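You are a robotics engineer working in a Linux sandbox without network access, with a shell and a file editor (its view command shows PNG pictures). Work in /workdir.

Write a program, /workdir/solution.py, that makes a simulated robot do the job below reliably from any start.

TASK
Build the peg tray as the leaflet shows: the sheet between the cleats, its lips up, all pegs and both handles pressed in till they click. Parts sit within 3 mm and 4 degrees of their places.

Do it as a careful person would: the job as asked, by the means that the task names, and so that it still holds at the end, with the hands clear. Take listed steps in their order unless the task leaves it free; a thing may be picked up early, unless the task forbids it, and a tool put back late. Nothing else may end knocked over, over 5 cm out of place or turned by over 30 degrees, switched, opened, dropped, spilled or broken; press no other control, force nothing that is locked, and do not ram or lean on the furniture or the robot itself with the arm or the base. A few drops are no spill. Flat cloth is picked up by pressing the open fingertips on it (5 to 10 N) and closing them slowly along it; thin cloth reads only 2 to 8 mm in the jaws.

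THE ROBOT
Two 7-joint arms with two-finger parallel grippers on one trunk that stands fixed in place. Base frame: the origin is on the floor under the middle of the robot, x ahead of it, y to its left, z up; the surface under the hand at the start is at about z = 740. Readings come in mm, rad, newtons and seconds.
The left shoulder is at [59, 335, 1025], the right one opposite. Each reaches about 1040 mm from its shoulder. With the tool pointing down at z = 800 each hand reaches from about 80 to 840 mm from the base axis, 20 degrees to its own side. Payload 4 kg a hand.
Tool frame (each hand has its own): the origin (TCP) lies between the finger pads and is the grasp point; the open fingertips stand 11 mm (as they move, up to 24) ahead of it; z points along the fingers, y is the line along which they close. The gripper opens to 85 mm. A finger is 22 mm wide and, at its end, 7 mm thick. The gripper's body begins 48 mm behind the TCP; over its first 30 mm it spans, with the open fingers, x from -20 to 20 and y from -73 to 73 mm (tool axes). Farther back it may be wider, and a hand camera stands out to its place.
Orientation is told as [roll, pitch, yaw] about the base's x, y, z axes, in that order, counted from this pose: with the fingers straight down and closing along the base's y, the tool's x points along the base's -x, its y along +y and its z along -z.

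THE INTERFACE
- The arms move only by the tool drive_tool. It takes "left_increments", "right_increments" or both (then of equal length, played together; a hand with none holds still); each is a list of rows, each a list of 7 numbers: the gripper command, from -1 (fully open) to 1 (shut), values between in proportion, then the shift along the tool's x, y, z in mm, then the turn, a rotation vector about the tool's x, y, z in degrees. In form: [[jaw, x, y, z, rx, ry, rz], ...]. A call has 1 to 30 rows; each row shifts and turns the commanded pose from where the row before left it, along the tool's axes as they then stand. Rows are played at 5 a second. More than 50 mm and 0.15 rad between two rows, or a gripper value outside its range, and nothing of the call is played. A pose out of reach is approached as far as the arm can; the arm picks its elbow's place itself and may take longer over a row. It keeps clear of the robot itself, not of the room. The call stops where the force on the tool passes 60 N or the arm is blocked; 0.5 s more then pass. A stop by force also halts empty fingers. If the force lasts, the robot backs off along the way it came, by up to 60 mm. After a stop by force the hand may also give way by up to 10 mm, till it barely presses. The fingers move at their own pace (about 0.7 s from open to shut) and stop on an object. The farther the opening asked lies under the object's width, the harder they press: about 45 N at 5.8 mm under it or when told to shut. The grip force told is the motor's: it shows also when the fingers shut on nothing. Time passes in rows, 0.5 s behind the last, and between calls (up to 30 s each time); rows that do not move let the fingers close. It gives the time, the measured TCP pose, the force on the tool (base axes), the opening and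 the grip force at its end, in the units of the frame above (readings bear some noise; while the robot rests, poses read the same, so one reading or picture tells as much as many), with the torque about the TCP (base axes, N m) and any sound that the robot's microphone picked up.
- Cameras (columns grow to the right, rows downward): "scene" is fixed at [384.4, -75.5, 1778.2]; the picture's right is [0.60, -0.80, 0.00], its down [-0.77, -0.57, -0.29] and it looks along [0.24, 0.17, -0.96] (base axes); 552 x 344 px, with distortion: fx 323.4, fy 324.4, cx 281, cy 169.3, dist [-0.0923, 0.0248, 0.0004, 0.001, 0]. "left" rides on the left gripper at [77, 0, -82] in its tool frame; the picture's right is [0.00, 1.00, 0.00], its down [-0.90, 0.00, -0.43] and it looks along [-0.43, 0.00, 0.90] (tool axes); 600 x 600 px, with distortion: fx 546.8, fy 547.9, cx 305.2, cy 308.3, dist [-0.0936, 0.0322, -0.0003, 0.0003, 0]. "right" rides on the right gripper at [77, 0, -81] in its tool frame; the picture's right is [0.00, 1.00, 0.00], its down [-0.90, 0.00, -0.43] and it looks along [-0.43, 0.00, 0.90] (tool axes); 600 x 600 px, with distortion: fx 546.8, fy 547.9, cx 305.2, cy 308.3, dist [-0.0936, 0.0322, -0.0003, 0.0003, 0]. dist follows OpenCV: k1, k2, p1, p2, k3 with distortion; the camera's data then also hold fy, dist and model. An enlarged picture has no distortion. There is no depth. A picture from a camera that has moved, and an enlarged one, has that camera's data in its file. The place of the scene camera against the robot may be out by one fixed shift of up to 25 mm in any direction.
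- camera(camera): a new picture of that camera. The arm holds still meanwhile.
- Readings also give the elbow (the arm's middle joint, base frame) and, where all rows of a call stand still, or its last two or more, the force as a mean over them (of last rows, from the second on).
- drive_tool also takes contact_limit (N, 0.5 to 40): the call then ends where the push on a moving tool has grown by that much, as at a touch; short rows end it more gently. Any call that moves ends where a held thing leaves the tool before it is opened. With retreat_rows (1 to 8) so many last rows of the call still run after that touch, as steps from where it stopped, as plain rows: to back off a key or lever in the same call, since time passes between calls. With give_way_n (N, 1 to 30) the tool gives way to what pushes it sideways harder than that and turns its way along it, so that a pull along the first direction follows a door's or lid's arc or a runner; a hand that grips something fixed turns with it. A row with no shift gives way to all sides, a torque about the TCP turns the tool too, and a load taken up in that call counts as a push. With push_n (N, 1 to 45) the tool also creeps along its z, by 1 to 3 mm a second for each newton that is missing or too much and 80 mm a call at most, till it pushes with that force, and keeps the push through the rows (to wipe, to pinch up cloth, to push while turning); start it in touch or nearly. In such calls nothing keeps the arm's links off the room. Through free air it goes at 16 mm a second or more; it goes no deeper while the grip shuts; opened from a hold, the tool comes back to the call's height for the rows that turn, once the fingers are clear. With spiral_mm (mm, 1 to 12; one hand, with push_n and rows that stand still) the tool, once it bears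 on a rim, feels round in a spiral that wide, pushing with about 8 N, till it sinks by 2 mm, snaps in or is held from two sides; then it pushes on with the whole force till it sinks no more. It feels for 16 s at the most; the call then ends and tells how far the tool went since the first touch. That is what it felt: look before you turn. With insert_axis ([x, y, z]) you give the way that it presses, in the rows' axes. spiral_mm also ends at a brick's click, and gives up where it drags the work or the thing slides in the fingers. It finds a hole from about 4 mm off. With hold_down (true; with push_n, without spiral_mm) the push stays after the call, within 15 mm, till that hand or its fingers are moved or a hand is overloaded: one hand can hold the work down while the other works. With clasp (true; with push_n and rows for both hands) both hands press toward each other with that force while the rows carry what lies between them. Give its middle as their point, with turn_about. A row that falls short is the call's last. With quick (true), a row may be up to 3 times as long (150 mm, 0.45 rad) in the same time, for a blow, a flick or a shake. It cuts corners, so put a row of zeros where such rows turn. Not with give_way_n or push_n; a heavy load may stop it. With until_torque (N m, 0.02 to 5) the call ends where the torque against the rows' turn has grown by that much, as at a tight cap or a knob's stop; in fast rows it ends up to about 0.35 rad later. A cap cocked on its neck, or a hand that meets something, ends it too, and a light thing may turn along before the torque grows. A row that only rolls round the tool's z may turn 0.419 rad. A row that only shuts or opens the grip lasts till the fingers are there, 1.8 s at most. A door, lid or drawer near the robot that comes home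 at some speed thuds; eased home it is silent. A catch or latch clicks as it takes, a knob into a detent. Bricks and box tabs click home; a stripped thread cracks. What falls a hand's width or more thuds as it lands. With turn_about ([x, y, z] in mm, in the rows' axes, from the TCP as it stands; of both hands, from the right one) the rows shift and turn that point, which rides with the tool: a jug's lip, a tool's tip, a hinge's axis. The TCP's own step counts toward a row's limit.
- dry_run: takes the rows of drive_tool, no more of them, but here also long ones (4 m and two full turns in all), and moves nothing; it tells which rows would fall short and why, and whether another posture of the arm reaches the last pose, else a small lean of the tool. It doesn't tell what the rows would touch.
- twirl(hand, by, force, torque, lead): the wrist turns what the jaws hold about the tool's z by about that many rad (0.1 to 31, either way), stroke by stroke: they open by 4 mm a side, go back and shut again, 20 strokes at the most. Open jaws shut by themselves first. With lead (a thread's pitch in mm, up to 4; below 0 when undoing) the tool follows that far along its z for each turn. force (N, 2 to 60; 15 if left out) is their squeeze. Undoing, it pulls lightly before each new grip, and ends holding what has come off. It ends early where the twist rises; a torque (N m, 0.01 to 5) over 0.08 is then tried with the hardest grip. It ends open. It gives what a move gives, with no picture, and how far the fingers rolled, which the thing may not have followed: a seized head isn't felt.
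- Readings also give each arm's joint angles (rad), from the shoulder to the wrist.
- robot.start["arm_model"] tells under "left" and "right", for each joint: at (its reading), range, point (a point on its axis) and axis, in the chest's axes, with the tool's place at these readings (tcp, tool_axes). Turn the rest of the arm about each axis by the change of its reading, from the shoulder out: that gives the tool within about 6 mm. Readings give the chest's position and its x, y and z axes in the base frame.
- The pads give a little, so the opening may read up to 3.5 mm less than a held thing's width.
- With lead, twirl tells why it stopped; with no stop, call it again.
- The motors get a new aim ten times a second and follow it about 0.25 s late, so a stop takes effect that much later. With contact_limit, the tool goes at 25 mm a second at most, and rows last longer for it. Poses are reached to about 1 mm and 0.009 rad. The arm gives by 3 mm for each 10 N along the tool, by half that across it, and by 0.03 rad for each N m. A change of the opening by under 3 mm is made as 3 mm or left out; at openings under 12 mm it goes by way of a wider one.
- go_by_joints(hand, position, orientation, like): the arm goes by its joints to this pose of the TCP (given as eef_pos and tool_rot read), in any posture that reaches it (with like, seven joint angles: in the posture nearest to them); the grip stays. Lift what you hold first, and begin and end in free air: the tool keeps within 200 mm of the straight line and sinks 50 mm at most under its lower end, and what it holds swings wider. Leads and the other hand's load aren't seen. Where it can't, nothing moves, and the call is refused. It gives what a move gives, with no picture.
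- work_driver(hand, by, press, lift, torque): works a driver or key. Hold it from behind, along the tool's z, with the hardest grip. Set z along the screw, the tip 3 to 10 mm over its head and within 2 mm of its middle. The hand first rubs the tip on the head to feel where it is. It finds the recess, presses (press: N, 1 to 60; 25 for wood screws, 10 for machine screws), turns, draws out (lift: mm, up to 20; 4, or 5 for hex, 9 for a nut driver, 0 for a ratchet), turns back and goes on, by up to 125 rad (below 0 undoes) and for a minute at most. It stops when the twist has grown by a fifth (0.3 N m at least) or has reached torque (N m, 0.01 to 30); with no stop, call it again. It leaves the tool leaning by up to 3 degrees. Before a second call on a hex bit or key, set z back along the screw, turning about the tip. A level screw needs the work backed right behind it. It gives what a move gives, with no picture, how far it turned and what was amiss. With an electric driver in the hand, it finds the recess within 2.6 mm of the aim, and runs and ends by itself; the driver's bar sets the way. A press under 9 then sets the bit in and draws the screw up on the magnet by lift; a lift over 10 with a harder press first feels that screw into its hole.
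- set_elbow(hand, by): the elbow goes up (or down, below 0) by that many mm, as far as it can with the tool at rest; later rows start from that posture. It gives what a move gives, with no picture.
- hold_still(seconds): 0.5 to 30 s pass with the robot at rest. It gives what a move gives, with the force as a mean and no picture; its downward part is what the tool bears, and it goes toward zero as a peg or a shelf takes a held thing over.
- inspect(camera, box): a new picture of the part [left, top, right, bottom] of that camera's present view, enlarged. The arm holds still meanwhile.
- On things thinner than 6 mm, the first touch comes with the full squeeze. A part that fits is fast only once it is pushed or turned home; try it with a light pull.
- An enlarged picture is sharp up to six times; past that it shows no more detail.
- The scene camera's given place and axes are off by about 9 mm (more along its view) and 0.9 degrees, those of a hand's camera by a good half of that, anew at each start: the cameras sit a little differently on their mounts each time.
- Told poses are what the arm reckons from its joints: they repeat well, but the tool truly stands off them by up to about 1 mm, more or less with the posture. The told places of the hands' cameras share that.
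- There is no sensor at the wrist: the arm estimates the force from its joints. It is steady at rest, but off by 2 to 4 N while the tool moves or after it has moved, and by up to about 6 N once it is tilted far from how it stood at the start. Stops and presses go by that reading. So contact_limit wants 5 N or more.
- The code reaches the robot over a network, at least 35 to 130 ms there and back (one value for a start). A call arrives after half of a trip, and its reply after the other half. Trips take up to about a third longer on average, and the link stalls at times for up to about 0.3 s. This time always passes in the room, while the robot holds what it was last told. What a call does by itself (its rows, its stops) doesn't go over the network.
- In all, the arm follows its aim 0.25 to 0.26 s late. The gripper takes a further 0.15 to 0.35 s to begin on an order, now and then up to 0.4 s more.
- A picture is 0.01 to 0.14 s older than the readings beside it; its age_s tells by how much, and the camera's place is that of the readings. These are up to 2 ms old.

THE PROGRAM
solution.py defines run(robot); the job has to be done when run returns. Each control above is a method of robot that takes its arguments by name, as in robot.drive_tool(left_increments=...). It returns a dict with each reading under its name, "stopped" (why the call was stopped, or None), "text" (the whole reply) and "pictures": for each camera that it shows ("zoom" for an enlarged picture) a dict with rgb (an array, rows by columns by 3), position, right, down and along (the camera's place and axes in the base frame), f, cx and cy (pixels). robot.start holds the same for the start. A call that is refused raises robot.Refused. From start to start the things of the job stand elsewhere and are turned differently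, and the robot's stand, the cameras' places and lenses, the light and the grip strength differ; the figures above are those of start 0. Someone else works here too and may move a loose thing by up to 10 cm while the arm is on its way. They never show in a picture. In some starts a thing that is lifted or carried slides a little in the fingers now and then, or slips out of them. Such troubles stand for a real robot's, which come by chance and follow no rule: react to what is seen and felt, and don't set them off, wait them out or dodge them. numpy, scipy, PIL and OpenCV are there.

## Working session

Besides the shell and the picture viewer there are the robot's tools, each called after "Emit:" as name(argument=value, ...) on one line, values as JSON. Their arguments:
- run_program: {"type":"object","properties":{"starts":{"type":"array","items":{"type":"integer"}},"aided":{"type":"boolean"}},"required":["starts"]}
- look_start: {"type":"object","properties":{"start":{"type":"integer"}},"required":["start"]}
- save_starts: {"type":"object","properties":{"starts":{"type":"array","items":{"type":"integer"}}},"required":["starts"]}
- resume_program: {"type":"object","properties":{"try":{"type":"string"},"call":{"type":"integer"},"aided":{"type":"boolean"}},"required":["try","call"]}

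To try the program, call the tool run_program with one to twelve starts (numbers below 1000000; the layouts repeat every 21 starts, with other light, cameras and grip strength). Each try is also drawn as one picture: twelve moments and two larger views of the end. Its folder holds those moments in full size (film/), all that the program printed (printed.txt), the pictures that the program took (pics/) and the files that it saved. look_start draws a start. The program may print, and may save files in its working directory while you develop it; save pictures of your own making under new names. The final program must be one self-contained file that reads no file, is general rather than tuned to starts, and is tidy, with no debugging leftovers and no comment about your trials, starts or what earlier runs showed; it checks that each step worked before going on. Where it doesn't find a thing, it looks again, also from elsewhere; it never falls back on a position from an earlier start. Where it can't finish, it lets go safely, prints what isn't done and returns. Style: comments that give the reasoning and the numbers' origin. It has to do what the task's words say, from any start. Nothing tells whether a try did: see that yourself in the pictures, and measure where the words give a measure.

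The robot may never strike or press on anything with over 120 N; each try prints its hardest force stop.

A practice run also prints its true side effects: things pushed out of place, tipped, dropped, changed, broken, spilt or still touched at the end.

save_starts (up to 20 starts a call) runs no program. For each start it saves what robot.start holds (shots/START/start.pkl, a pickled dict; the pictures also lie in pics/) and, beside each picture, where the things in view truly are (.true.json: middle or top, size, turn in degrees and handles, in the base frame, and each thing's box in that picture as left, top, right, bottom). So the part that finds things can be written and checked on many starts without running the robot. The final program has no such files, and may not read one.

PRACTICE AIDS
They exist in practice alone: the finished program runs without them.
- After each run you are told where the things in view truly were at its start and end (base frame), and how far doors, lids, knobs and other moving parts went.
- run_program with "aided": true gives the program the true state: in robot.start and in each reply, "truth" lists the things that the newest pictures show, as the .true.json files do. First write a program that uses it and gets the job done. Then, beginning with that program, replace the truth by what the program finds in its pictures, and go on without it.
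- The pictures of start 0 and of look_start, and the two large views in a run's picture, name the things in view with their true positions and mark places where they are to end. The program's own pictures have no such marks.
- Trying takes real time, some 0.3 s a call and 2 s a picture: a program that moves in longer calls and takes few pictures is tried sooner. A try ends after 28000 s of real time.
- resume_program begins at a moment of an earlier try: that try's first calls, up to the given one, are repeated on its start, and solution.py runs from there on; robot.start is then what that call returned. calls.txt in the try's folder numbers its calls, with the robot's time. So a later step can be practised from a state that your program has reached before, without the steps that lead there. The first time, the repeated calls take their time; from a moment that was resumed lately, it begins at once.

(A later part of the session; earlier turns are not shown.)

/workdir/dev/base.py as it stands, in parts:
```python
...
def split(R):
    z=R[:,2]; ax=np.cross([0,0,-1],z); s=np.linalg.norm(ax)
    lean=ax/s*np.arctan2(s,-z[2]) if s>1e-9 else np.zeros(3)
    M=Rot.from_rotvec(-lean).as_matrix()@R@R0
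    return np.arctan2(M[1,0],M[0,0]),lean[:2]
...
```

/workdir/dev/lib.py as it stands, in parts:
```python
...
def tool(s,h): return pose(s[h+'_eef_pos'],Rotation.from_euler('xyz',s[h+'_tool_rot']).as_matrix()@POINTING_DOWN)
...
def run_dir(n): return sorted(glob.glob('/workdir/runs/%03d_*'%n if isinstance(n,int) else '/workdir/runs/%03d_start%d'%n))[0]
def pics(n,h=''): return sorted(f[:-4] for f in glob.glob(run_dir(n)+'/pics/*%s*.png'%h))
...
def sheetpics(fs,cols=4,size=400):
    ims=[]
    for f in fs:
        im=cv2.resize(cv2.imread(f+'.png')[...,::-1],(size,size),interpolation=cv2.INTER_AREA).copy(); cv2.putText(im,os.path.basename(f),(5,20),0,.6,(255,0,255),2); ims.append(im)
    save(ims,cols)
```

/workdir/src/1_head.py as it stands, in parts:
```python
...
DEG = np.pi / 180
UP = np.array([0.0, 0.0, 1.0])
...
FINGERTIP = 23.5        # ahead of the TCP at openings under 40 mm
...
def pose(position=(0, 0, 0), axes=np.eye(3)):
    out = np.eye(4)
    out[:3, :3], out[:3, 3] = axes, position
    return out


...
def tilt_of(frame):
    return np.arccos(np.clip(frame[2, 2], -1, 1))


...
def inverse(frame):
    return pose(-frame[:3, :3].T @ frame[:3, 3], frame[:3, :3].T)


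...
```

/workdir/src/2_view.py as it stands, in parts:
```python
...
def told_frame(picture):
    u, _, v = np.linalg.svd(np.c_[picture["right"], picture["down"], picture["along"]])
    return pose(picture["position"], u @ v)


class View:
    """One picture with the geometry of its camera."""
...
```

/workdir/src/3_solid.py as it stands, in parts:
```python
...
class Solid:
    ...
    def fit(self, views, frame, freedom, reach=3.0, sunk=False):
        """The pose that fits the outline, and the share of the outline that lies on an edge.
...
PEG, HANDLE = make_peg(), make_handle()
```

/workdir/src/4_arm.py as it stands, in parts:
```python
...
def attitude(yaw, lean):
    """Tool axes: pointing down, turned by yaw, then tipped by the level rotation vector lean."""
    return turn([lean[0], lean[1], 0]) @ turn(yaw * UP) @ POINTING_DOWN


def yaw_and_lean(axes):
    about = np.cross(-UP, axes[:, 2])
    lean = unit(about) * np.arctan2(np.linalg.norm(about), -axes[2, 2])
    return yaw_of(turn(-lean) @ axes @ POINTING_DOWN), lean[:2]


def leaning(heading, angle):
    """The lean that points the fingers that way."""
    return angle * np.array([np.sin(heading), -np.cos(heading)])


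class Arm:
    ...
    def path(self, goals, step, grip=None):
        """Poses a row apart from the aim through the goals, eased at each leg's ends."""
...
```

Emit:
run_program(starts=[4,6,12,11,13,15,16,17], aided=true)

```text
start 4: the program ran to its end; ended at 535 s after 335 calls; force stops 0; side effects: none; picture: runs/021_start4/film.png
truly, at the start (base frame, mm): tray board middle [669.0, 129.0, 750.0], turned -99.0 degrees; facing sheet middle [792.0, 478.0, 749.0], turned -1.0 degrees; locating peg middle [555.0, -102.0, 761.0], turned -90.0 degrees; locating peg middle [555.0, -150.0, 761.0], turned -90.0 degrees; locating peg middle [555.0, -198.0, 761.0], turned -90.0 degrees; locating peg middle [605.0, -102.0, 761.0], turned -90.0 degrees; locating peg middle [605.0, -150.0, 761.0], turned -90.0 degrees; locating peg middle [605.0, -198.0, 761.0], turned -90.0 degrees; carrying handle middle [740.0, -115.0, 775.0], turned -90.0 degrees; carrying handle middle [740.0, -185.0, 775.0], turned -90.0 degrees
truly, at the end (base frame, mm): tray board middle [671.0, 128.0, 750.0], turned -100.0 degrees; facing sheet middle [671.0, 128.0, 765.0], turned 80.0 degrees; locating peg middle [606.0, 37.0, 762.0], turned -77.0 degrees; locating peg middle [622.0, 136.0, 762.0], turned -65.0 degrees; locating peg middle [639.0, 234.0, 762.0], turned -52.0 degrees; locating peg middle [702.0, 21.0, 762.0], turned -77.0 degrees; locating peg middle [719.0, 120.0, 761.0], turned -66.0 degrees; locating peg middle [735.0, 218.0, 761.0], turned -55.0 degrees; carrying handle middle [697.0, 283.0, 775.0], turned -99.0 degrees; carrying handle middle [645.0, -27.0, 775.0], turned -99.0 degrees

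start 6: the program ran to its end; ended at 527 s after 342 calls; force stops 0; side effects: none; picture: runs/021_start6/film.png
truly, at the start (base frame, mm): tray board middle [679.0, 174.0, 750.0], turned 145.0 degrees; facing sheet middle [732.0, 572.0, 749.0], turned -170.0 degrees; locating peg middle [555.0, -52.0, 761.0], turned -90.0 degrees; locating peg middle [555.0, -100.0, 761.0], turned -90.0 degrees; locating peg middle [555.0, -148.0, 761.0], turned -90.0 degrees; locating peg middle [605.0, -52.0, 761.0], turned -90.0 degrees; locating peg middle [605.0, -100.0, 761.0], turned -90.0 degrees; locating peg middle [605.0, -148.0, 761.0], turned -90.0 degrees; carrying handle middle [740.0, -65.0, 775.0], turned -90.0 degrees; carrying handle middle [740.0, -135.0, 775.0], turned -90.0 degrees
truly, at the end (base frame, mm): tray board middle [680.0, 173.0, 750.0], turned 145.0 degrees; facing sheet middle [680.0, 172.0, 765.0], turned 145.0 degrees; locating peg middle [790.0, 156.0, 762.0], turned -65.0 degrees; locating peg middle [708.0, 213.0, 761.0], turned -59.0 degrees; locating peg middle [626.0, 270.0, 761.0], turned -52.0 degrees; locating peg middle [734.0, 75.0, 762.0], turned -75.0 degrees; locating peg middle [652.0, 132.0, 762.0], turned -70.0 degrees; locating peg middle [570.0, 190.0, 761.0], turned -64.0 degrees; carrying handle middle [809.0, 83.0, 775.0], turned -35.0 degrees; carrying handle middle [551.0, 262.0, 775.0], turned -35.0 degrees

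start 12: the program ran to its end; ended at 529 s after 343 calls; force stops 0; side effects: none; picture: runs/021_start12/film.png
truly, at the start (base frame, mm): tray board middle [711.0, 255.0, 750.0], turned -92.0 degrees; facing sheet middle [738.0, 602.0, 749.0], turned 6.0 degrees; locating peg middle [555.0, -52.0, 761.0], turned -90.0 degrees; locating peg middle [555.0, -100.0, 761.0], turned -90.0 degrees; locating peg middle [555.0, -148.0, 761.0], turned -90.0 degrees; locating peg middle [605.0, -52.0, 761.0], turned -90.0 degrees; locating peg middle [605.0, -100.0, 761.0], turned -90.0 degrees; locating peg middle [605.0, -148.0, 761.0], turned -90.0 degrees; carrying handle middle [740.0, -65.0, 775.0], turned -90.0 degrees; carrying handle middle [740.0, -135.0, 775.0], turned -90.0 degrees
truly, at the end (base frame, mm): tray board middle [712.0, 255.0, 750.0], turned -92.0 degrees; facing sheet middle [712.0, 255.0, 765.0], turned -92.0 degrees; locating peg middle [660.0, 157.0, 761.0], turned -68.0 degrees; locating peg middle [663.0, 257.0, 762.0], turned -56.0 degrees; locating peg middle [666.0, 356.0, 762.0], turned -43.0 degrees; locating peg middle [758.0, 154.0, 762.0], turned -69.0 degrees; locating peg middle [761.0, 254.0, 762.0], turned -57.0 degrees; locating peg middle [764.0, 353.0, 761.0], turned -47.0 degrees; carrying handle middle [717.0, 412.0, 775.0], turned -92.0 degrees; carrying handle middle [707.0, 98.0, 775.0], turned -92.0 degrees

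start 11: the program ran to its end; ended at 552 s after 364 calls; force stops 0; side effects: none; picture: runs/021_start11/film.png
truly, at the start (base frame, mm): tray board middle [743.0, 156.0, 750.0], turned 15.0 degrees; facing sheet middle [771.0, 458.0, 749.0], turned 21.0 degrees; locating peg middle [605.0, -102.0, 761.0], turned -90.0 degrees; locating peg middle [605.0, -150.0, 761.0], turned -90.0 degrees; locating peg middle [605.0, -198.0, 761.0], turned -90.0 degrees; locating peg middle [655.0, -102.0, 761.0], turned -90.0 degrees; locating peg middle [655.0, -150.0, 761.0], turned -90.0 degrees; locating peg middle [655.0, -198.0, 761.0], turned -90.0 degrees; carrying handle middle [790.0, -115.0, 775.0], turned -90.0 degrees; carrying handle middle [790.0, -185.0, 775.0], turned -90.0 degrees
truly, at the end (base frame, mm): tray board middle [744.0, 156.0, 750.0], turned 15.0 degrees; facing sheet middle [743.0, 157.0, 765.0], turned 15.0 degrees; locating peg middle [660.0, 84.0, 761.0], turned -74.0 degrees; locating peg middle [756.0, 109.0, 762.0], turned -66.0 degrees; locating peg middle [853.0, 135.0, 761.0], turned -59.0 degrees; locating peg middle [635.0, 179.0, 762.0], turned -69.0 degrees; locating peg middle [732.0, 204.0, 762.0], turned -61.0 degrees; locating peg middle [828.0, 229.0, 762.0], turned -56.0 degrees; carrying handle middle [896.0, 197.0, 775.0], turned 15.0 degrees; carrying handle middle [592.0, 116.0, 775.0], turned 15.0 degrees
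sheet: the fingers came down on the lip

start 13: the program ran to its end; ended at 523 s after 341 calls; force stops 0; side effects: none; picture: runs/021_start13/film.png
truly, at the start (base frame, mm): tray board middle [719.0, 179.0, 750.0], turned 102.0 degrees; facing sheet middle [725.0, 514.0, 749.0], turned -14.0 degrees; locating peg middle [555.0, -52.0, 761.0], turned -90.0 degrees; locating peg middle [555.0, -100.0, 761.0], turned -90.0 degrees; locating peg middle [555.0, -148.0, 761.0], turned -90.0 degrees; locating peg middle [605.0, -52.0, 761.0], turned -90.0 degrees; locating peg middle [605.0, -100.0, 761.0], turned -90.0 degrees; locating peg middle [605.0, -148.0, 761.0], turned -90.0 degrees; carrying handle middle [740.0, -65.0, 775.0], turned -90.0 degrees; carrying handle middle [740.0, -135.0, 775.0], turned -90.0 degrees
truly, at the end (base frame, mm): tray board middle [721.0, 180.0, 750.0], turned 102.0 degrees; facing sheet middle [722.0, 180.0, 765.0], turned -78.0 degrees; locating peg middle [695.0, 72.0, 761.0], turned -73.0 degrees; locating peg middle [674.0, 169.0, 762.0], turned -64.0 degrees; locating peg middle [652.0, 267.0, 762.0], turned -52.0 degrees; locating peg middle [791.0, 93.0, 762.0], turned -72.0 degrees; locating peg middle [769.0, 190.0, 761.0], turned -63.0 degrees; locating peg middle [747.0, 288.0, 761.0], turned -52.0 degrees; carrying handle middle [687.0, 333.0, 775.0], turned -77.0 degrees; carrying handle middle [755.0, 27.0, 775.0], turned -78.0 degrees

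start 15: the program ran to its end; ended at 609 s after 377 calls; force stops 0; side effects: none; picture: runs/021_start15/film.png
truly, at the start (base frame, mm): tray board middle [737.0, 67.0, 750.0], turned 97.0 degrees; facing sheet middle [686.0, 496.0, 749.0], turned -44.0 degrees; locating peg middle [555.0, -152.0, 761.0], turned -90.0 degrees; locating peg middle [555.0, -200.0, 761.0], turned -90.0 degrees; locating peg middle [555.0, -248.0, 761.0], turned -90.0 degrees; locating peg middle [605.0, -152.0, 761.0], turned -90.0 degrees; locating peg middle [605.0, -200.0, 761.0], turned -90.0 degrees; locating peg middle [605.0, -248.0, 761.0], turned -90.0 degrees; carrying handle middle [740.0, -165.0, 775.0], turned -90.0 degrees; carrying handle middle [740.0, -235.0, 775.0], turned -90.0 degrees
truly, at the end (base frame, mm): tray board middle [737.0, 68.0, 750.0], turned 97.0 degrees; facing sheet middle [738.0, 67.0, 765.0], turned -83.0 degrees; locating peg middle [798.0, -25.0, 761.0], turned -71.0 degrees; locating peg middle [786.0, 74.0, 761.0], turned -63.0 degrees; locating peg middle [773.0, 173.0, 761.0], turned -54.0 degrees; locating peg middle [701.0, -38.0, 761.0], turned -78.0 degrees; locating peg middle [689.0, 62.0, 761.0], turned -69.0 degrees; locating peg middle [676.0, 160.0, 762.0], turned -55.0 degrees; carrying handle middle [717.0, 223.0, 775.0], turned -83.0 degrees; carrying handle middle [757.0, -88.0, 775.0], turned -83.0 degrees

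start 16: the program ran to its end; ended at 574 s after 371 calls; force stops 0; side effects: none; picture: runs/021_start16/film.png
truly, at the start (base frame, mm): tray board middle [699.0, 248.0, 750.0], turned 7.0 degrees; facing sheet middle [698.0, 619.0, 749.0], turned 36.0 degrees; locating peg middle [555.0, -52.0, 761.0], turned -90.0 degrees; locating peg middle [555.0, -100.0, 761.0], turned -90.0 degrees; locating peg middle [555.0, -148.0, 761.0], turned -90.0 degrees; locating peg middle [605.0, -52.0, 761.0], turned -90.0 degrees; locating peg middle [605.0, -100.0, 761.0], turned -90.0 degrees; locating peg middle [605.0, -148.0, 761.0], turned -90.0 degrees; carrying handle middle [740.0, -65.0, 775.0], turned -90.0 degrees; carrying handle middle [740.0, -135.0, 775.0], turned -90.0 degrees
truly, at the end (base frame, mm): tray board middle [699.0, 248.0, 750.0], turned 7.0 degrees; facing sheet middle [699.0, 248.0, 765.0], turned 7.0 degrees; locating peg middle [594.0, 284.0, 762.0], turned -56.0 degrees; locating peg middle [694.0, 297.0, 762.0], turned -52.0 degrees; locating peg middle [793.0, 309.0, 762.0], turned -47.0 degrees; locating peg middle [606.0, 187.0, 762.0], turned -69.0 degrees; locating peg middle [705.0, 199.0, 761.0], turned -61.0 degrees; locating peg middle [805.0, 211.0, 761.0], turned -57.0 degrees; carrying handle middle [855.0, 267.0, 775.0], turned 7.0 degrees; carrying handle middle [544.0, 229.0, 775.0], turned 7.0 degrees

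start 17: the program ran to its end; ended at 530 s after 347 calls; force stops 0; side effects: none; picture: runs/021_start17/film.png
truly, at the start (base frame, mm): tray board middle [686.0, 162.0, 750.0], turned -10.0 degrees; facing sheet middle [660.0, 575.0, 749.0], turned -112.0 degrees; locating peg middle [555.0, -2.0, 761.0], turned -90.0 degrees; locating peg middle [555.0, -50.0, 761.0], turned -90.0 degrees; locating peg middle [555.0, -98.0, 761.0], turned -90.0 degrees; locating peg middle [605.0, -2.0, 761.0], turned -90.0 degrees; locating peg middle [605.0, -50.0, 761.0], turned -90.0 degrees; locating peg middle [605.0, -98.0, 761.0], turned -90.0 degrees; carrying handle middle [740.0, -15.0, 775.0], turned -90.0 degrees; carrying handle middle [740.0, -85.0, 775.0], turned -90.0 degrees
truly, at the end (base frame, mm): tray board middle [686.0, 163.0, 750.0], turned -10.0 degrees; facing sheet middle [686.0, 163.0, 765.0], turned 170.0 degrees; locating peg middle [579.0, 132.0, 762.0], turned -77.0 degrees; locating peg middle [776.0, 98.0, 762.0], turned -71.0 degrees; locating peg middle [678.0, 115.0, 761.0], turned -69.0 degrees; locating peg middle [793.0, 194.0, 762.0], turned -69.0 degrees; locating peg middle [695.0, 211.0, 761.0], turned -66.0 degrees; locating peg middle [596.0, 229.0, 762.0], turned -63.0 degrees; carrying handle middle [841.0, 136.0, 775.0], turned -10.0 degrees; carrying handle middle [532.0, 190.0, 775.0], turned -10.0 degrees
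```

```bash
cd /workdir; cat > dev/sum.sh <<'E'
#!/bin/bash
# usage: sum.sh RUN [extra pattern]
cd /workdir; for d in $(ls -d runs/$1_start* | sort -t t -k3 -n); do echo "== $d"; grep -E "SETBACK|NOTE|MOVED|SLID|SPIRAL|TAMPED|UNSEEN|DONE|pressed False|SHORT|STOPPED${2:+|$2}" $d/log.txt | cut -c1-${W:-260}; done
E
chmod +x dev/sum.sh; dev/sum.sh 021 "is_laid|lifted|depth"
```

```text
== runs/021_start4
depth [ 0.35  0.35 -0.45]
   lifted 55 25.4 l 94.40 <[789.  571.1 822.5] y-1.2 t14.7> aim-err [ 0.25 -0.35 -0.55] F [0.9, 0.4, -3.7] o 2.40 
is_laid <[-0.  -0.3 -1. ] y-0.2 t0.6> 0.89
DONE True 535.10
== runs/021_start6
depth [ 0.48 -0.55 -0.35]
   lifted 116 20.1 l 97.60 <[710.5 663.7 883.9] y10.0 t10.0> aim-err [-0.07  0.53 -0.33] F [-1.6, 0.7, -4.4] o 5.50 
is_laid <[-0.1 -0.1 -0.8] y-0.1 t0.4> 0.33
DONE True 526.60
== runs/021_start11
depth [ 0.21 -0.44  9.53]
SETBACK sheet the fingers came down on the lip 40
      MOVED [41] facing sheet [771. 458. 749.] [745. 474. 749.] 21.00
depth [ 0.49 -0.16 -0.  ]
   lifted 55 27.4 l 115.90 <[712.2 561.2 821.5] y21.1 t0.3> aim-err [-0.1  -0.1  -0.25] F [-1.1, -0.9, -2.6] o 2.00 
is_laid <[-0.1  0.1 -0.5] y-0.1 t0.5> 0.38
DONE True 551.80
== runs/021_start12
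depth [-0.04 -0.15 -1.67]
   lifted 72 21.4 l 92.10 <[745.5 507.7 837.6] y6.1 t5.0> aim-err [ 0.33 -0.27 -0.4 ] F [-1.9, 0.4, -5.2] o 3.60 
is_laid <[ 0.2 -0.2 -0.7] y0.0 t0.3> 0.29
DONE True 529.40
== runs/021_start13
depth [-0.3  -0.04 -0.5 ]
   lifted 55 24.3 l 93.50 <[701.4 423.2 821.4] y-14.2 t0.2> aim-err [-0.4  -0.25 -0.05] F [1.8, 0.3, -6.7] o 2.40 
is_laid <[ 0.  -0.2 -0.1] y0.0 t0.4> 0.27
DONE True 522.60
== runs/021_start15
depth [-0.13  0.21 -0.4 ]
   lifted 55 28.2 l 90.90 <[621.7 428.9 821. ] y135.8 t0.2> aim-err [ 0.2  -0.35 -0.3 ] F [1.6, 1.1, -3.0] o 2.00 
is_laid <[-0.2 -0.2 -0.8] y-0.0 t0.2> 0.30
   true-believed [-1.18  0.27 -1.78] tilt 5 yaw -55.00 -15.77 SLID
   true-believed [-1.98  2.46  8.57] tilt 4 yaw -82.00 7.41 SLID
pressed False 10.7/0,2,1 7.8/2,2,1 4.6/2,2,2 1.7/1,0,4 -0.8/3,0,3 -3.2/0,1,1 at <[ 0.1 -0.1 -3.2] y0.0 t0.2>
TAMPED left <[720.5 223.5 829.1] y80.4 t10.0> True True 10.1/3,0,1 8.3/2,0,1 4.7/2,1,1 2.0/2,0,2 1.2/1,1,4 1.0/0,-0,6 0.9/-0,0,10 0.8/1,1,14 0.2/1,-0,16*
   true-believed [-1.69 -0.15  7.04] tilt 1 yaw -83.00 6.95 SLID
pressed False 11.5/0,1,0 8.4/-0,1,0 5.6/-0,1,-1 2.9/2,1,1 2.8/3,1,4 -4.2/2,-1,0 at <[ 0.4  0.  -4.2] y-0.3 t0.5>
TAMPED right <[758.7 -86.3 829.1] y109.6 t10.0> True True 10.7/-0,2,0 8.3/-0,2,1 5.2/-0,1,1 1.7/-0,1,1 1.0/0,0,4 0.9/-0,1,6 0.7/0,0,8 0.5/0,0,11 0.6/-1,0,14 -0.2/-2,-0,16*
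DONE True 608.90
== runs/021_start16
depth [ 0.45 -0.21 -0.3 ]
   lifted 55 24.0 l 93.60 <[644.4 696.2 821.4] y35.5 t0.5> aim-err [ 0.15  0.1  -0.15] F [-0.1, -0.9, -3.6] o 2.50 
is_laid <[ 0.1 -0.  -0. ] y-0.2 t0.1> 0.42
pressed False 12.5/1,-1,-1 10.2/-0,1,1 9.1/-1,0,4 6.3/-1,-0,3 5.7/-1,0,5 5.4/-4,1,10 5.4/-4,-0,12 4.8/-2,0,14 4.2/-2,1,18 3.8/-2,0,20 2.9/-1,-1,23 at <[ 1.7 -0.4  2.9] y0.1 t2.3>
TAMPED left <[707.8 199.2 802.4] y78.2 t10.0> True True 11.3/-0,-2,-0 8.1/-0,-0,-0 5.1/0,-0,-1 3.3/-0,-1,2 3.3/-0,-0,5 3.2/-2,0,9 3.0/-3,0,13 2.9/-2,1,16 2.9/-3,0,19 2.8/-2,1,22 -0.8/-6,-0,23*
DONE True 573.50
== runs/021_start17
depth [ 1.1  -0.32 -0.5 ]
   lifted 55 28.8 l 95.80 <[572.6 609.3 821.2] y67.6 t0.3> aim-err [-0.55 -0.1  -0.15] F [0.2, 0.1, -3.2] o 2.00 
is_laid <[-0.1  0.2 -0.8] y0.1 t0.6> 0.38
DONE True 530.40
```

```bash
cd /workdir; cut -c1-220 runs/021_start11/log.txt | sed -n 3,10p; echo; grep -A60 "^PEG 0" runs/021_start15/log.txt | grep -vE "^PEG|^hole" | cut -c1-200; python3 - <<'E'
exec(open('dev/lib.py').read())
a=pics((21,11)); print([os.path.basename(x) for x in a[12:22]])
b=pics((21,15)); print([os.path.basename(x) for x in b[-14:]])
E
```

```text
sheet <[771.8 458.8 740. ] y20.6 t0.0> plan left <[-2.  94.  26.9] y-0.0 t5.0> 0
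   felt l 89.30 <[737.  545.6 776.4] y20.3 t4.6> aim-err [0. 0. 0.] F [-1.2, -0.1, 1.0] o 24.80 ["stopped in row 8 (left hand): the force on the tool changed by as much as was asked; the commanded pose now lies on the ro
depth [ 0.21 -0.44  9.53]
SETBACK sheet the fingers came down on the lip 40
      MOVED [41] facing sheet [771. 458. 749.] [745. 474. 749.] 21.00
sheet <[745.4 473.7 740. ] y20.9 t0.0> plan left <[ 0. 94. 26.] y-0.0 t0.0> 0
   felt l 111.40 <[712.4 561.4 766. ] y21.1 t0.3> aim-err [0. 0. 0.] F [0.3, -2.1, 1.7] o 24.80 ["stopped in row 9 (left hand): the force on the tool changed by as much as was asked; the commanded pose now lies on the ro
depth [ 0.49 -0.16 -0.  ]

held <[0.9 0.  0. ] y0.0 t0.0> 0.93
   true-believed [-0.96  0.    0.6 ] tilt 0 yaw -90.00 -44.47 
held <[ 0.1 -0.  -0. ] y-0.0 t0.0> 0.78
   true-believed [-0.9   0.37  0.71] tilt 0 yaw -71.00 -25.68 
pressed True 12.1/3,1,1 10.3/3,1,2 9.1/0,2,6 8.3/2,2,8 5.6/-0,2,9 5.2/-0,2,10 4.5/-2,3,12 3.7/-2,2,16 0.0/1,2,14* at <[-0.   0.2  0. ] y0.3 t0.7>
held <[1.1 0.  0. ] y-0.0 t0.0> 0.93
   true-believed [-0.71 -0.06 -0.4 ] tilt 0 yaw -90.00 -41.73 
held <[ 0.1 -0.  -0. ] y0.0 t0.0> 0.80
   true-believed [-1.26  0.26  0.16] tilt 1 yaw -78.00 -30.03 
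pressed True 12.7/2,2,2 10.7/0,1,4 9.2/-1,1,5 6.5/2,0,6 5.9/1,1,10 5.3/-1,2,12 4.6/0,3,15 0.2/2,1,12* at <[-0.2  0.3  0.2] y0.2 t0.4>
held <[ 0.9  0.  -0. ] y0.0 t0.0> 0.60
   true-believed [-0.56 -0.09 -0.2 ] tilt 1 yaw -90.00 -47.16 
held <[ 0.2 -0.  -0. ] y-0.0 t0.0> 0.47
   true-believed [-1.26  0.2  -0.39] tilt 2 yaw -63.00 -19.94 
pressed True 12.2/2,-0,4 10.8/4,-1,4 9.4/2,0,8 6.6/2,1,8 6.2/1,2,11 5.3/-0,1,13 4.9/0,0,15 4.0/-1,1,18 0.2/3,1,14* at <[ 0.2 -0.1  0.2] y-0.0 t0.8>
held <[ 0.9  0.  -0. ] y-0.0 t0.0> 0.88
   true-believed [-1.3   0.15 -0.1 ] tilt 1 yaw -90.00 -44.47 
held <[ 0.1  0.  -0. ] y0.0 t0.0> 0.80
   true-believed [-0.82  0.63  0.42] tilt 1 yaw -69.00 -23.44 
pressed True 12.6/2,0,3 10.4/2,2,4 9.1/1,-0,7 6.1/-1,-0,6 5.6/-0,1,8 5.1/-1,1,12 4.3/-2,-0,14 3.6/-2,1,18 -0.4/-0,2,15* at <[ 0.2 -0.1 -0.4] y0.2 t0.7>
held <[0.9 0.  0. ] y-0.0 t0.0> 0.72
   true-believed [-0.57  0.03 -0.42] tilt 0 yaw -90.00 -49.60 
held <[ 0.1  0.  -0. ] y-0.0 t0.0> 0.72
   true-believed [-1.01 -0.04  0.32] tilt 0 yaw -54.00 -12.92 
pressed True 12.7/2,2,1 10.6/2,1,2 9.2/3,1,6 6.4/-0,2,7 5.6/1,2,8 5.1/-2,2,12 4.6/-3,2,15 4.0/-2,2,17 0.0/2,2,13* at <[ 0.6 -0.1  0. ] y-0.1 t1.0>
held <[1. 0. 0.] y-0.0 t0.0> 0.90
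   true-believed [-1.67 -0.02  0.12] tilt 0 yaw -90.00 -46.93 
held <[ 1.3  0.  -0. ] y0.0 t0.0> 0.37
   true-believed [-1.18  0.27 -1.78] tilt 5 yaw -55.00 -15.77 SLID
pressed True 13.3/3,0,2 11.9/2,-0,6 10.6/1,0,8 8.0/2,0,7 7.3/-0,1,11 6.3/-2,1,14 2.3/0,0,12* at <[0.3 0.2 2.3] y0.1 t0.4>
found <[ 741.8 -233.7  756. ] y0.0 t0.0> <[ 743.8 -163.7  756. ] y0.0 t0.0>
HANDLE 1 left <[-4.5  1.4 52.8] y4.6 t28.4> <[ 743.8 -163.7  756. ] y0.0 t0.0> <[717.1 223.  756. ] y7.5 t0.0>
handle <[ 739.8 -165.1  756. ] y0.1 t0.0> 0.89 socket <[ 739.7 -165.4  756. ] y0.1 t0.0> 9.60
   true-believed [0.73 1.28 0.27] tilt 1 yaw -90.00 0.02 
seat <[717.1 223.  756. ] y7.5 t0.0> found <[717.2 222.9 756.1] y7.5 t0.0> 9.60
   true-believed [-1.98  2.46  8.57] tilt 4 yaw -82.00 7.41 SLID
pressed False 10.7/0,2,1 7.8/2,2,1 4.6/2,2,2 1.7/1,0,4 -0.8/3,0,3 -3.2/0,1,1 at <[ 0.1 -0.1 -3.2] y0.0 t0.2>
TAMPED left <[720.5 223.5 829.1] y80.4 t10.0> True True 10.1/3,0,1 8.3/2,0,1 4.7/2,1,1 2.0/2,0,2 1.2/1,1,4 1.0/0,-0,6 0.9/-0,0,10 0.8/1,1,14 0.2/1,-0,16*
HANDLE -1 right <[-1.6  0.  53.9] y-0.0 t9.0> <[ 741.8 -233.7  756. ] y0.0 t0.0> <[758.  -87.5 756. ] y7.4 t0.0>
handle <[ 739.9 -235.7  756. ] y0.2 t0.0> 0.65 socket <[ 740.2 -235.4  756.1] y-0.1 t0.0> 9.60
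   true-believed [-0.6   0.76 -0.26] tilt 0 yaw -90.00 -0.09 
seat <[758.  -87.5 756. ] y7.4 t0.0> found <[757.2 -88.1 756.1] y7.2 t0.0> 9.60
   true-believed [-1.69 -0.15  7.04] tilt 1 yaw -83.00 6.95 SLID
pressed False 11.5/0,1,0 8.4/-0,1,0 5.6/-0,1,-1 2.9/2,1,1 2.8/3,1,4 -4.2/2,-1,0 at <[ 0.4  0.  -4.2] y-0.3 t0.5>
TAMPED right <[758.7 -86.3 829.1] y109.6 t10.0> True True 10.7/-0,2,0 8.3/-0,2,1 5.2/-0,1,1 1.7/-0,1,1 1.0/0,0,4 0.9/-0,1,6 0.7/0,0,8 0.5/0,0,11 0.6/-1,0,14 -0.2/-2,-0,16*
DONE True 608.90
['029_left', '031_left', '034_left', '036_left', '039_left', '041_left', '045_left', '052_scene', '053_left', '054_right']
['291_left', '304_right', '309_left', '311_left', '323_left', '325_left', '330_left', '343_left', '364_left', '367_right', '379_right', '381_right', '387_right', '400_left']
```

```bash
cd /workdir; python3 - <<'E'
exec(open('dev/lib.py').read())
d='/workdir/runs/021_start15/pics/'; e='/workdir/runs/021_start11/pics/'
sheetpics([d+x for x in ('323_left','325_left','330_left','379_right','381_right','387_right')]+[e+'045_left',e+'053_left'],4,480)
E
sed -n 310,326p runs/021_start15/calls.txt | tr '\n' ';'
```

```text
310 499.6 s drive_tool;311 500.8 s drive_tool;312 502.0 s drive_tool;313 503.2 s drive_tool;314 504.5 s drive_tool;315 505.7 s drive_tool;316 506.9 s drive_tool;317 508.1 s drive_tool;318 509.3 s drive_tool;319 510.8 s drive_tool;320 512.4 s drive_tool;321 516.7 s drive_tool;322 518.5 s drive_tool;323 518.6 s camera;324 525.0 s drive_tool;325 528.0 s drive_tool;326 528.1 s camera;
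```

View /tmp/a.png

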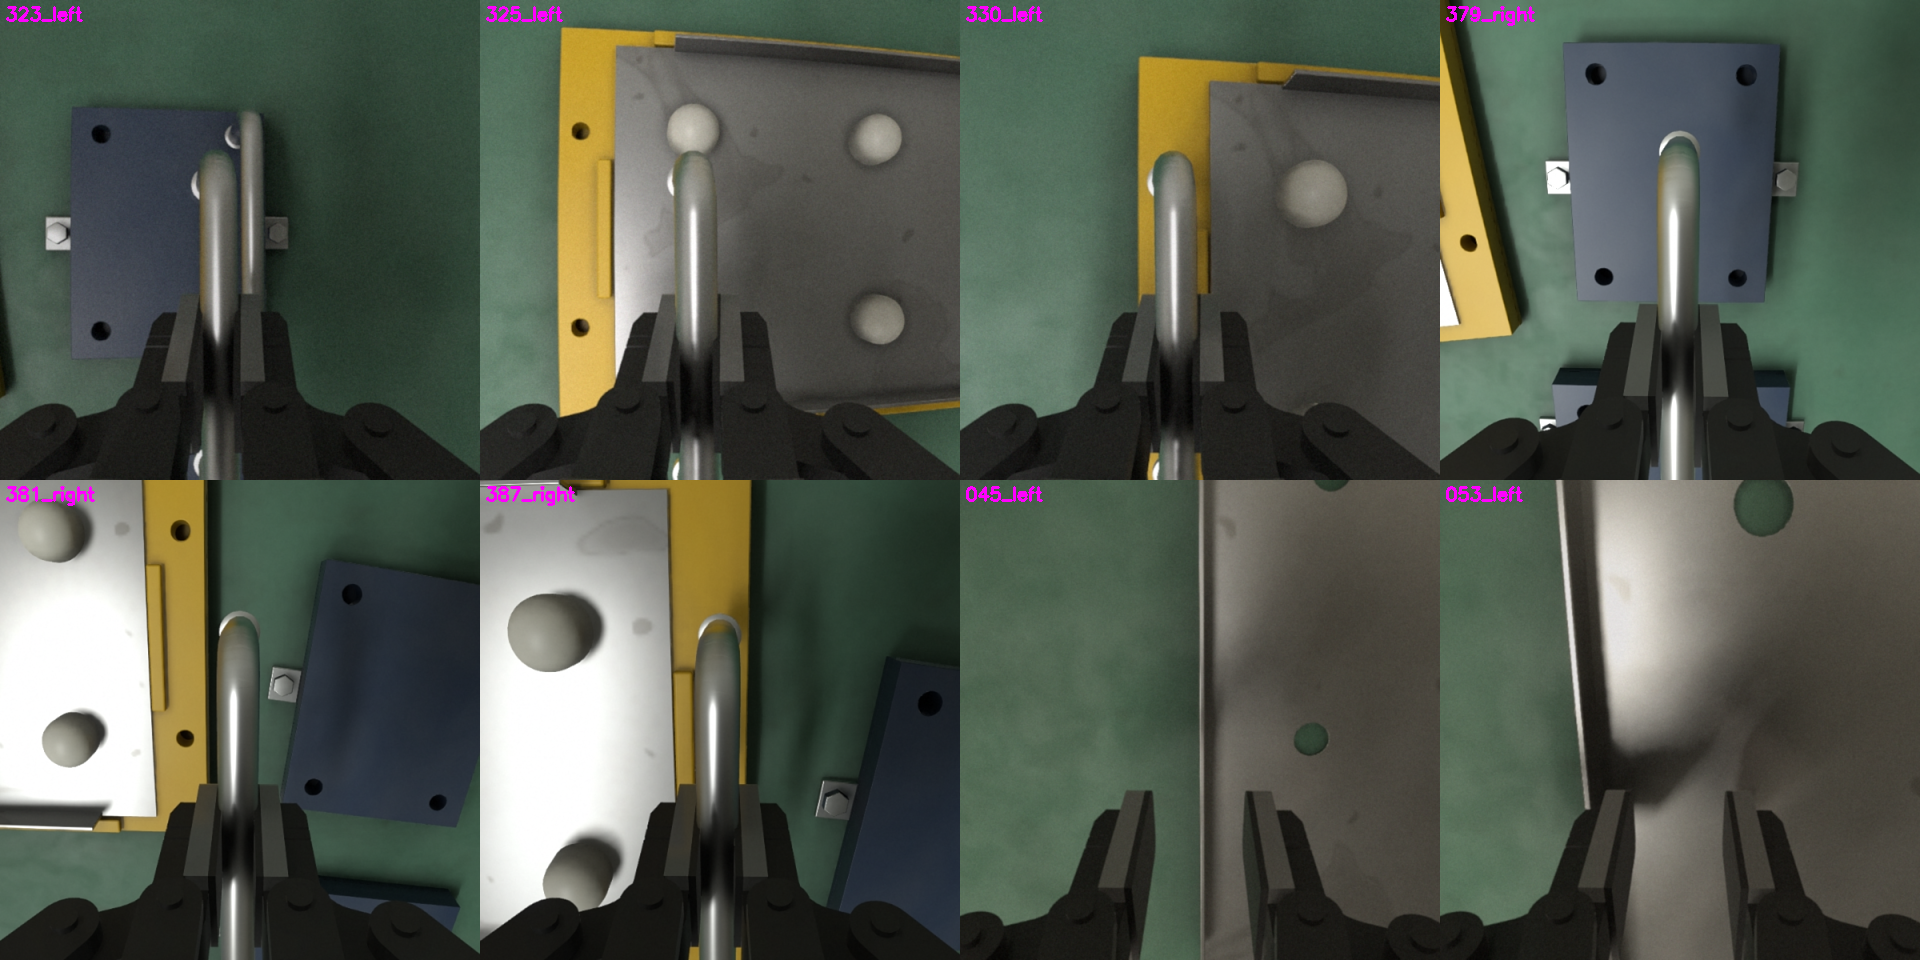

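```bash
cd /workdir; grep -E "sheet in|UNSEEN" runs/021_start15/log.txt | cut -c1-200; cat > dev/t3.py <<'E'
exec(open('dev/lib.py').read())
import re
def views(run,start):
    d=run_dir((run,start)); st=pickle.load(open(d+'/state.pkl','rb')); out=[]
    for f in pics((run,start)):
        h=f.split('_')[-1]
        if h not in('left','right'): continue
        k=int(h=='right'); p=json.load(open(f+'.json')); t=told_frame(p)@inverse(st[1+k])
        out.append((f,h,t,st[3+k]))
    return out
def load(f,t,e,o):
    p=json.load(open(f+'.json')); p['rgb']=cv2.imread(f+'.png')[...,::-1].copy(); return View(p,e,t,o)
if __name__=='__main__':
  for s in (4,6,11,12,13,15,16,17):
    V=views(21,s); res=[]
    for i,(f,h,t,e) in enumerate(V):
        if abs(t[2,3]-(758+28.7+20))<2.2 and t[1,3]<20 and 20<180-tilt_of(t)/DEG<45:   # just lifted
            yaw,lean=yaw_and_lean(t[:3,:3]); L=np.linalg.norm(lean)
            axes = attitude(np.pi, leaning(0, L)); hold = pose((2.8 + 11 * np.sin(L)) * UP - FINGERTIP * axes[:, 2], axes)
            grip=inverse(hold); row=[]
            for f2,h2,t2,e2 in V[i:i+3]:
                v=load(f2,t2,e2,25.5); g=v.tool@grip
                a,sh=PEG.fit([v],g,np.array([5,1,5,1e-6,1e-6,1e-6]),3,True); d=(inverse(g)@a)[:3,3]
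                row.append('%5.1f %5.1f %5.1f (%.2f)'%(*d,sh))
            print(s,os.path.basename(f),' | '.join(row))
E
python3 dev/t3.py
```

```text
sheet in board <[ 0.2  1.4 12.5] y-0.2 t0.1> droop 1.56 slid <[0.4 0.9 0.2] y-0.1 t0.1> board <[-0.1  0.   0. ] y0.0 t0.0>
sheet in board <[-0.6  0.8  7.9] y-0.2 t0.2> droop 1.59 slid <[-0.2  0.4  0.6] y0.1 t0.1> board <[-0.1  0.   0. ] y0.0 t0.0>
sheet in board <[ 0.7 -0.2  6.6] y0.3 t0.4> droop 1.36 slid <[ 0.1 -0.1 -0.4] y0.1 t0.1> board <[-0.1 -0.   0. ] y0.0 t0.0>
sheet in board <[ 0.1 -0.7  6.9] y-0.1 t0.1> droop 1.54 slid <[-0.2  0.   0.3] y-0.1 t0.1> board <[-0.1 -0.1 -0. ] y0.0 t0.0>
sheet in board <[-0.9  0.3  6.3] y-0.2 t0.1> droop 1.49 slid <[ 0.2 -0.2 -0.4] y0.0 t0.1> board <[-0.1 -0.  -0. ] y0.0 t0.0>
sheet in board <[ 0.7 -0.2  7.5] y0.2 t0.1> droop 1.56 slid <[-0.4  0.   0.5] y-0.1 t0.2> board <[ 0.  -0.1  0. ] y0.0 t0.0>
4 099_left   0.0   0.5  -0.4 (0.93) |  -0.2   0.5  -1.4 (0.86) |  -0.1   0.5  -1.2 (0.95)
4 134_left  -0.5   0.4  -1.4 (0.98) |  -0.6   0.4  -1.7 (0.91) |  -0.6   0.4  -2.0 (0.91)
4 170_left  -1.0   0.4  -1.2 (0.91) |  -1.2   0.4  -2.2 (0.91) |  -1.1   0.4  -1.9 (0.91)
4 207_left  -0.7   0.5  -0.6 (0.95) |  -0.7   0.5  -0.8 (0.91) |  -0.7   0.4  -1.0 (0.95)
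4 243_left  -0.4   0.5  -1.0 (0.95) |  -0.6   0.5  -2.1 (0.95) |  -0.5   0.5  -1.6 (1.00)
4 277_left  -0.6   0.7  -0.5 (0.98) |  -0.8   0.7  -1.2 (0.85) |  -0.6   0.6  -1.1 (0.95)
6 099_left   0.8   1.0  -1.1 (0.93) |   0.7   1.0  -1.9 (0.93) |   0.8   1.0  -1.8 (0.95)
6 139_left   0.2   1.0  -0.1 (0.90) |   0.1   1.0  -0.9 (0.93) |   0.2   0.9  -0.5 (0.98)
6 176_left   0.5   0.9  -0.4 (0.88) |   0.4   0.9  -1.2 (0.88) |   0.4   0.9  -1.2 (0.93)
6 213_left   0.4   1.0  -0.8 (0.93) |   0.3   0.9  -1.6 (0.90) |   0.4   0.9  -1.5 (0.93)
6 249_left   0.7   0.9  -0.9 (0.90) |   0.6   0.9  -1.5 (0.88) |   0.6   0.9  -1.5 (0.88)
6 281_left   0.8   0.9  -0.5 (0.93) |   0.7   0.8  -1.2 (0.90) |   0.8   0.8  -1.0 (0.83)
11 121_left  -0.4  -0.7   0.2 (0.88) |  -0.5  -0.8  -0.9 (0.93) |  -0.4  -0.8  -0.4 (0.98)
11 155_left  -1.1  -0.8  -0.3 (0.95) |  -1.3  -0.7  -1.5 (0.88) |  -1.2  -0.8  -1.0 (0.86)
11 191_left  -1.1  -0.9  -0.8 (0.93) |  -1.2  -0.9  -1.6 (0.86) |  -1.2  -0.9  -1.3 (0.91)
11 228_left  -0.8  -0.7   0.6 (0.98) |  -1.0  -0.7  -0.5 (0.88) |  -0.9  -0.7  -0.2 (0.95)
11 265_left   0.4  -0.7  -0.5 (0.88) |   0.3  -0.7  -1.5 (0.98) |   0.3  -0.7  -1.5 (0.88)
11 301_left  -0.4  -0.7   0.1 (0.86) |  -0.6  -0.8  -0.9 (0.95) |  -0.5  -0.8  -0.9 (0.95)
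12 104_left  -0.4  -0.1  -1.1 (0.93) |  -0.5  -0.1  -1.6 (0.88) |  -0.5  -0.1  -1.6 (0.95)
12 139_left   0.1  -0.1  -0.4 (0.95) |   0.0  -0.1  -0.9 (0.80) |   0.1  -0.1  -0.9 (0.90)
12 175_left  -0.6  -0.1   0.1 (0.95) |  -0.7  -0.1  -0.4 (0.92) |  -0.6  -0.1  -0.5 (0.95)
12 212_left   0.6  -0.0  -0.0 (0.95) |   0.5  -0.1  -1.1 (0.88) |   0.5  -0.1  -0.5 (0.90)
12 246_left   0.3  -0.0  -0.2 (1.00) |   0.3  -0.1  -0.8 (0.95) |   0.3  -0.1  -0.9 (0.93)
12 281_left   0.3   0.0  -0.3 (0.98) |   0.2  -0.0  -1.2 (0.76) |   0.3  -0.0  -0.8 (0.93)
13 098_left   1.1  -0.9  -1.3 (0.95) |   1.1  -0.9  -1.7 (0.93) |   1.1  -0.9  -1.6 (0.93)
13 136_left   0.2  -0.9  -0.4 (0.90) |   0.5  -0.9  -0.9 (0.95) |   0.5  -0.9  -0.9 (1.00)
13 172_left   0.9  -0.8  -1.2 (1.00) |   0.9  -0.9  -1.9 (0.88) |   0.9  -0.9  -1.5 (0.95)
13 209_left   0.5  -0.9  -0.7 (1.00) |   0.5  -0.9  -0.8 (0.90) |   0.5  -0.9  -0.9 (0.98)
13 246_left   1.2  -0.9  -0.4 (1.00) |   1.1  -0.9  -0.9 (0.90) |   1.1  -0.9  -0.6 (0.93)
13 279_left   1.2  -0.9   0.1 (1.00) |   1.2  -0.9   0.0 (0.98) |   1.1  -0.9  -0.2 (0.93)
15 101_left   0.7   0.1   0.1 (0.93) |   0.4   0.2  -1.4 (0.88) |   0.6   0.0  -0.6 (1.00)
15 139_left   0.5   0.0   0.2 (0.90) |   0.4  -0.0  -1.0 (0.88) |   0.5   0.0  -0.8 (0.95)
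15 176_left   1.4   0.3  -1.0 (0.90) |   1.2   0.3  -2.5 (0.76) |   1.3   0.3  -1.8 (0.85)
15 211_left   0.9   0.2  -0.5 (0.95) |   0.8   0.2  -1.4 (0.95) |   0.8   0.1  -0.9 (0.95)
15 248_left   1.3   0.3   0.1 (0.95) |   1.1   0.3  -1.2 (0.93) |   1.2   0.3  -0.7 (0.97)
15 282_left   0.5   0.2  -0.4 (0.97) |   0.5   0.4  -5.5 (0.67) |   0.6   0.4  -4.9 (0.72)
16 101_left  -0.9  -0.1  -1.1 (0.98) |  -1.0  -0.1  -1.5 (0.95) |  -1.0  -0.2  -1.5 (0.86)
16 137_left  -0.4  -0.1  -0.0 (0.98) |  -0.5  -0.1  -0.6 (0.93) |  -0.5  -0.1  -0.7 (0.95)
16 174_left  -0.6  -0.2  -0.1 (0.98) |  -0.7  -0.2  -0.7 (0.93) |  -0.7  -0.2  -0.5 (0.86)
16 237_left   0.3  -0.2  -0.6 (0.98) |   0.2  -0.2  -1.1 (0.91) |   0.2  -0.2  -1.2 (0.81)
16 272_left  -0.5  -0.2  -0.1 (0.98) |  -0.6  -0.2  -0.7 (0.93) |  -0.6  -0.2  -0.5 (0.93)
16 310_left  -0.3  -0.1  -0.2 (0.98) |  -0.4  -0.1  -0.7 (0.95) |  -0.4  -0.1  -0.9 (0.81)
17 099_left  -0.5  -0.6  -1.0 (0.95) |  -0.7  -0.6  -1.9 (0.93) |  -0.7  -0.6  -2.0 (0.93)
17 136_left  -0.1  -0.7  -1.1 (0.95) |  -0.2  -0.7  -1.7 (0.85) |  -0.2  -0.8  -1.4 (0.88)
17 173_left  -0.9  -0.6  -0.1 (0.93) |  -1.1  -0.6  -1.2 (0.90) |  -1.1  -0.6  -1.2 (0.78)
17 209_left   0.3  -0.8  -1.0 (0.93) |   0.2  -0.8  -1.8 (0.91) |   0.2  -0.8  -1.4 (0.88)
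17 245_left  -0.7  -0.7  -1.1 (0.98) |  -1.0  -0.6  -2.1 (0.71) |  -0.8  -0.7  -2.1 (0.95)
17 286_left   0.6  -0.7  -0.9 (0.95) |   0.5  -0.8  -1.3 (0.91) |   0.5  -0.8  -1.4 (0.88)
```

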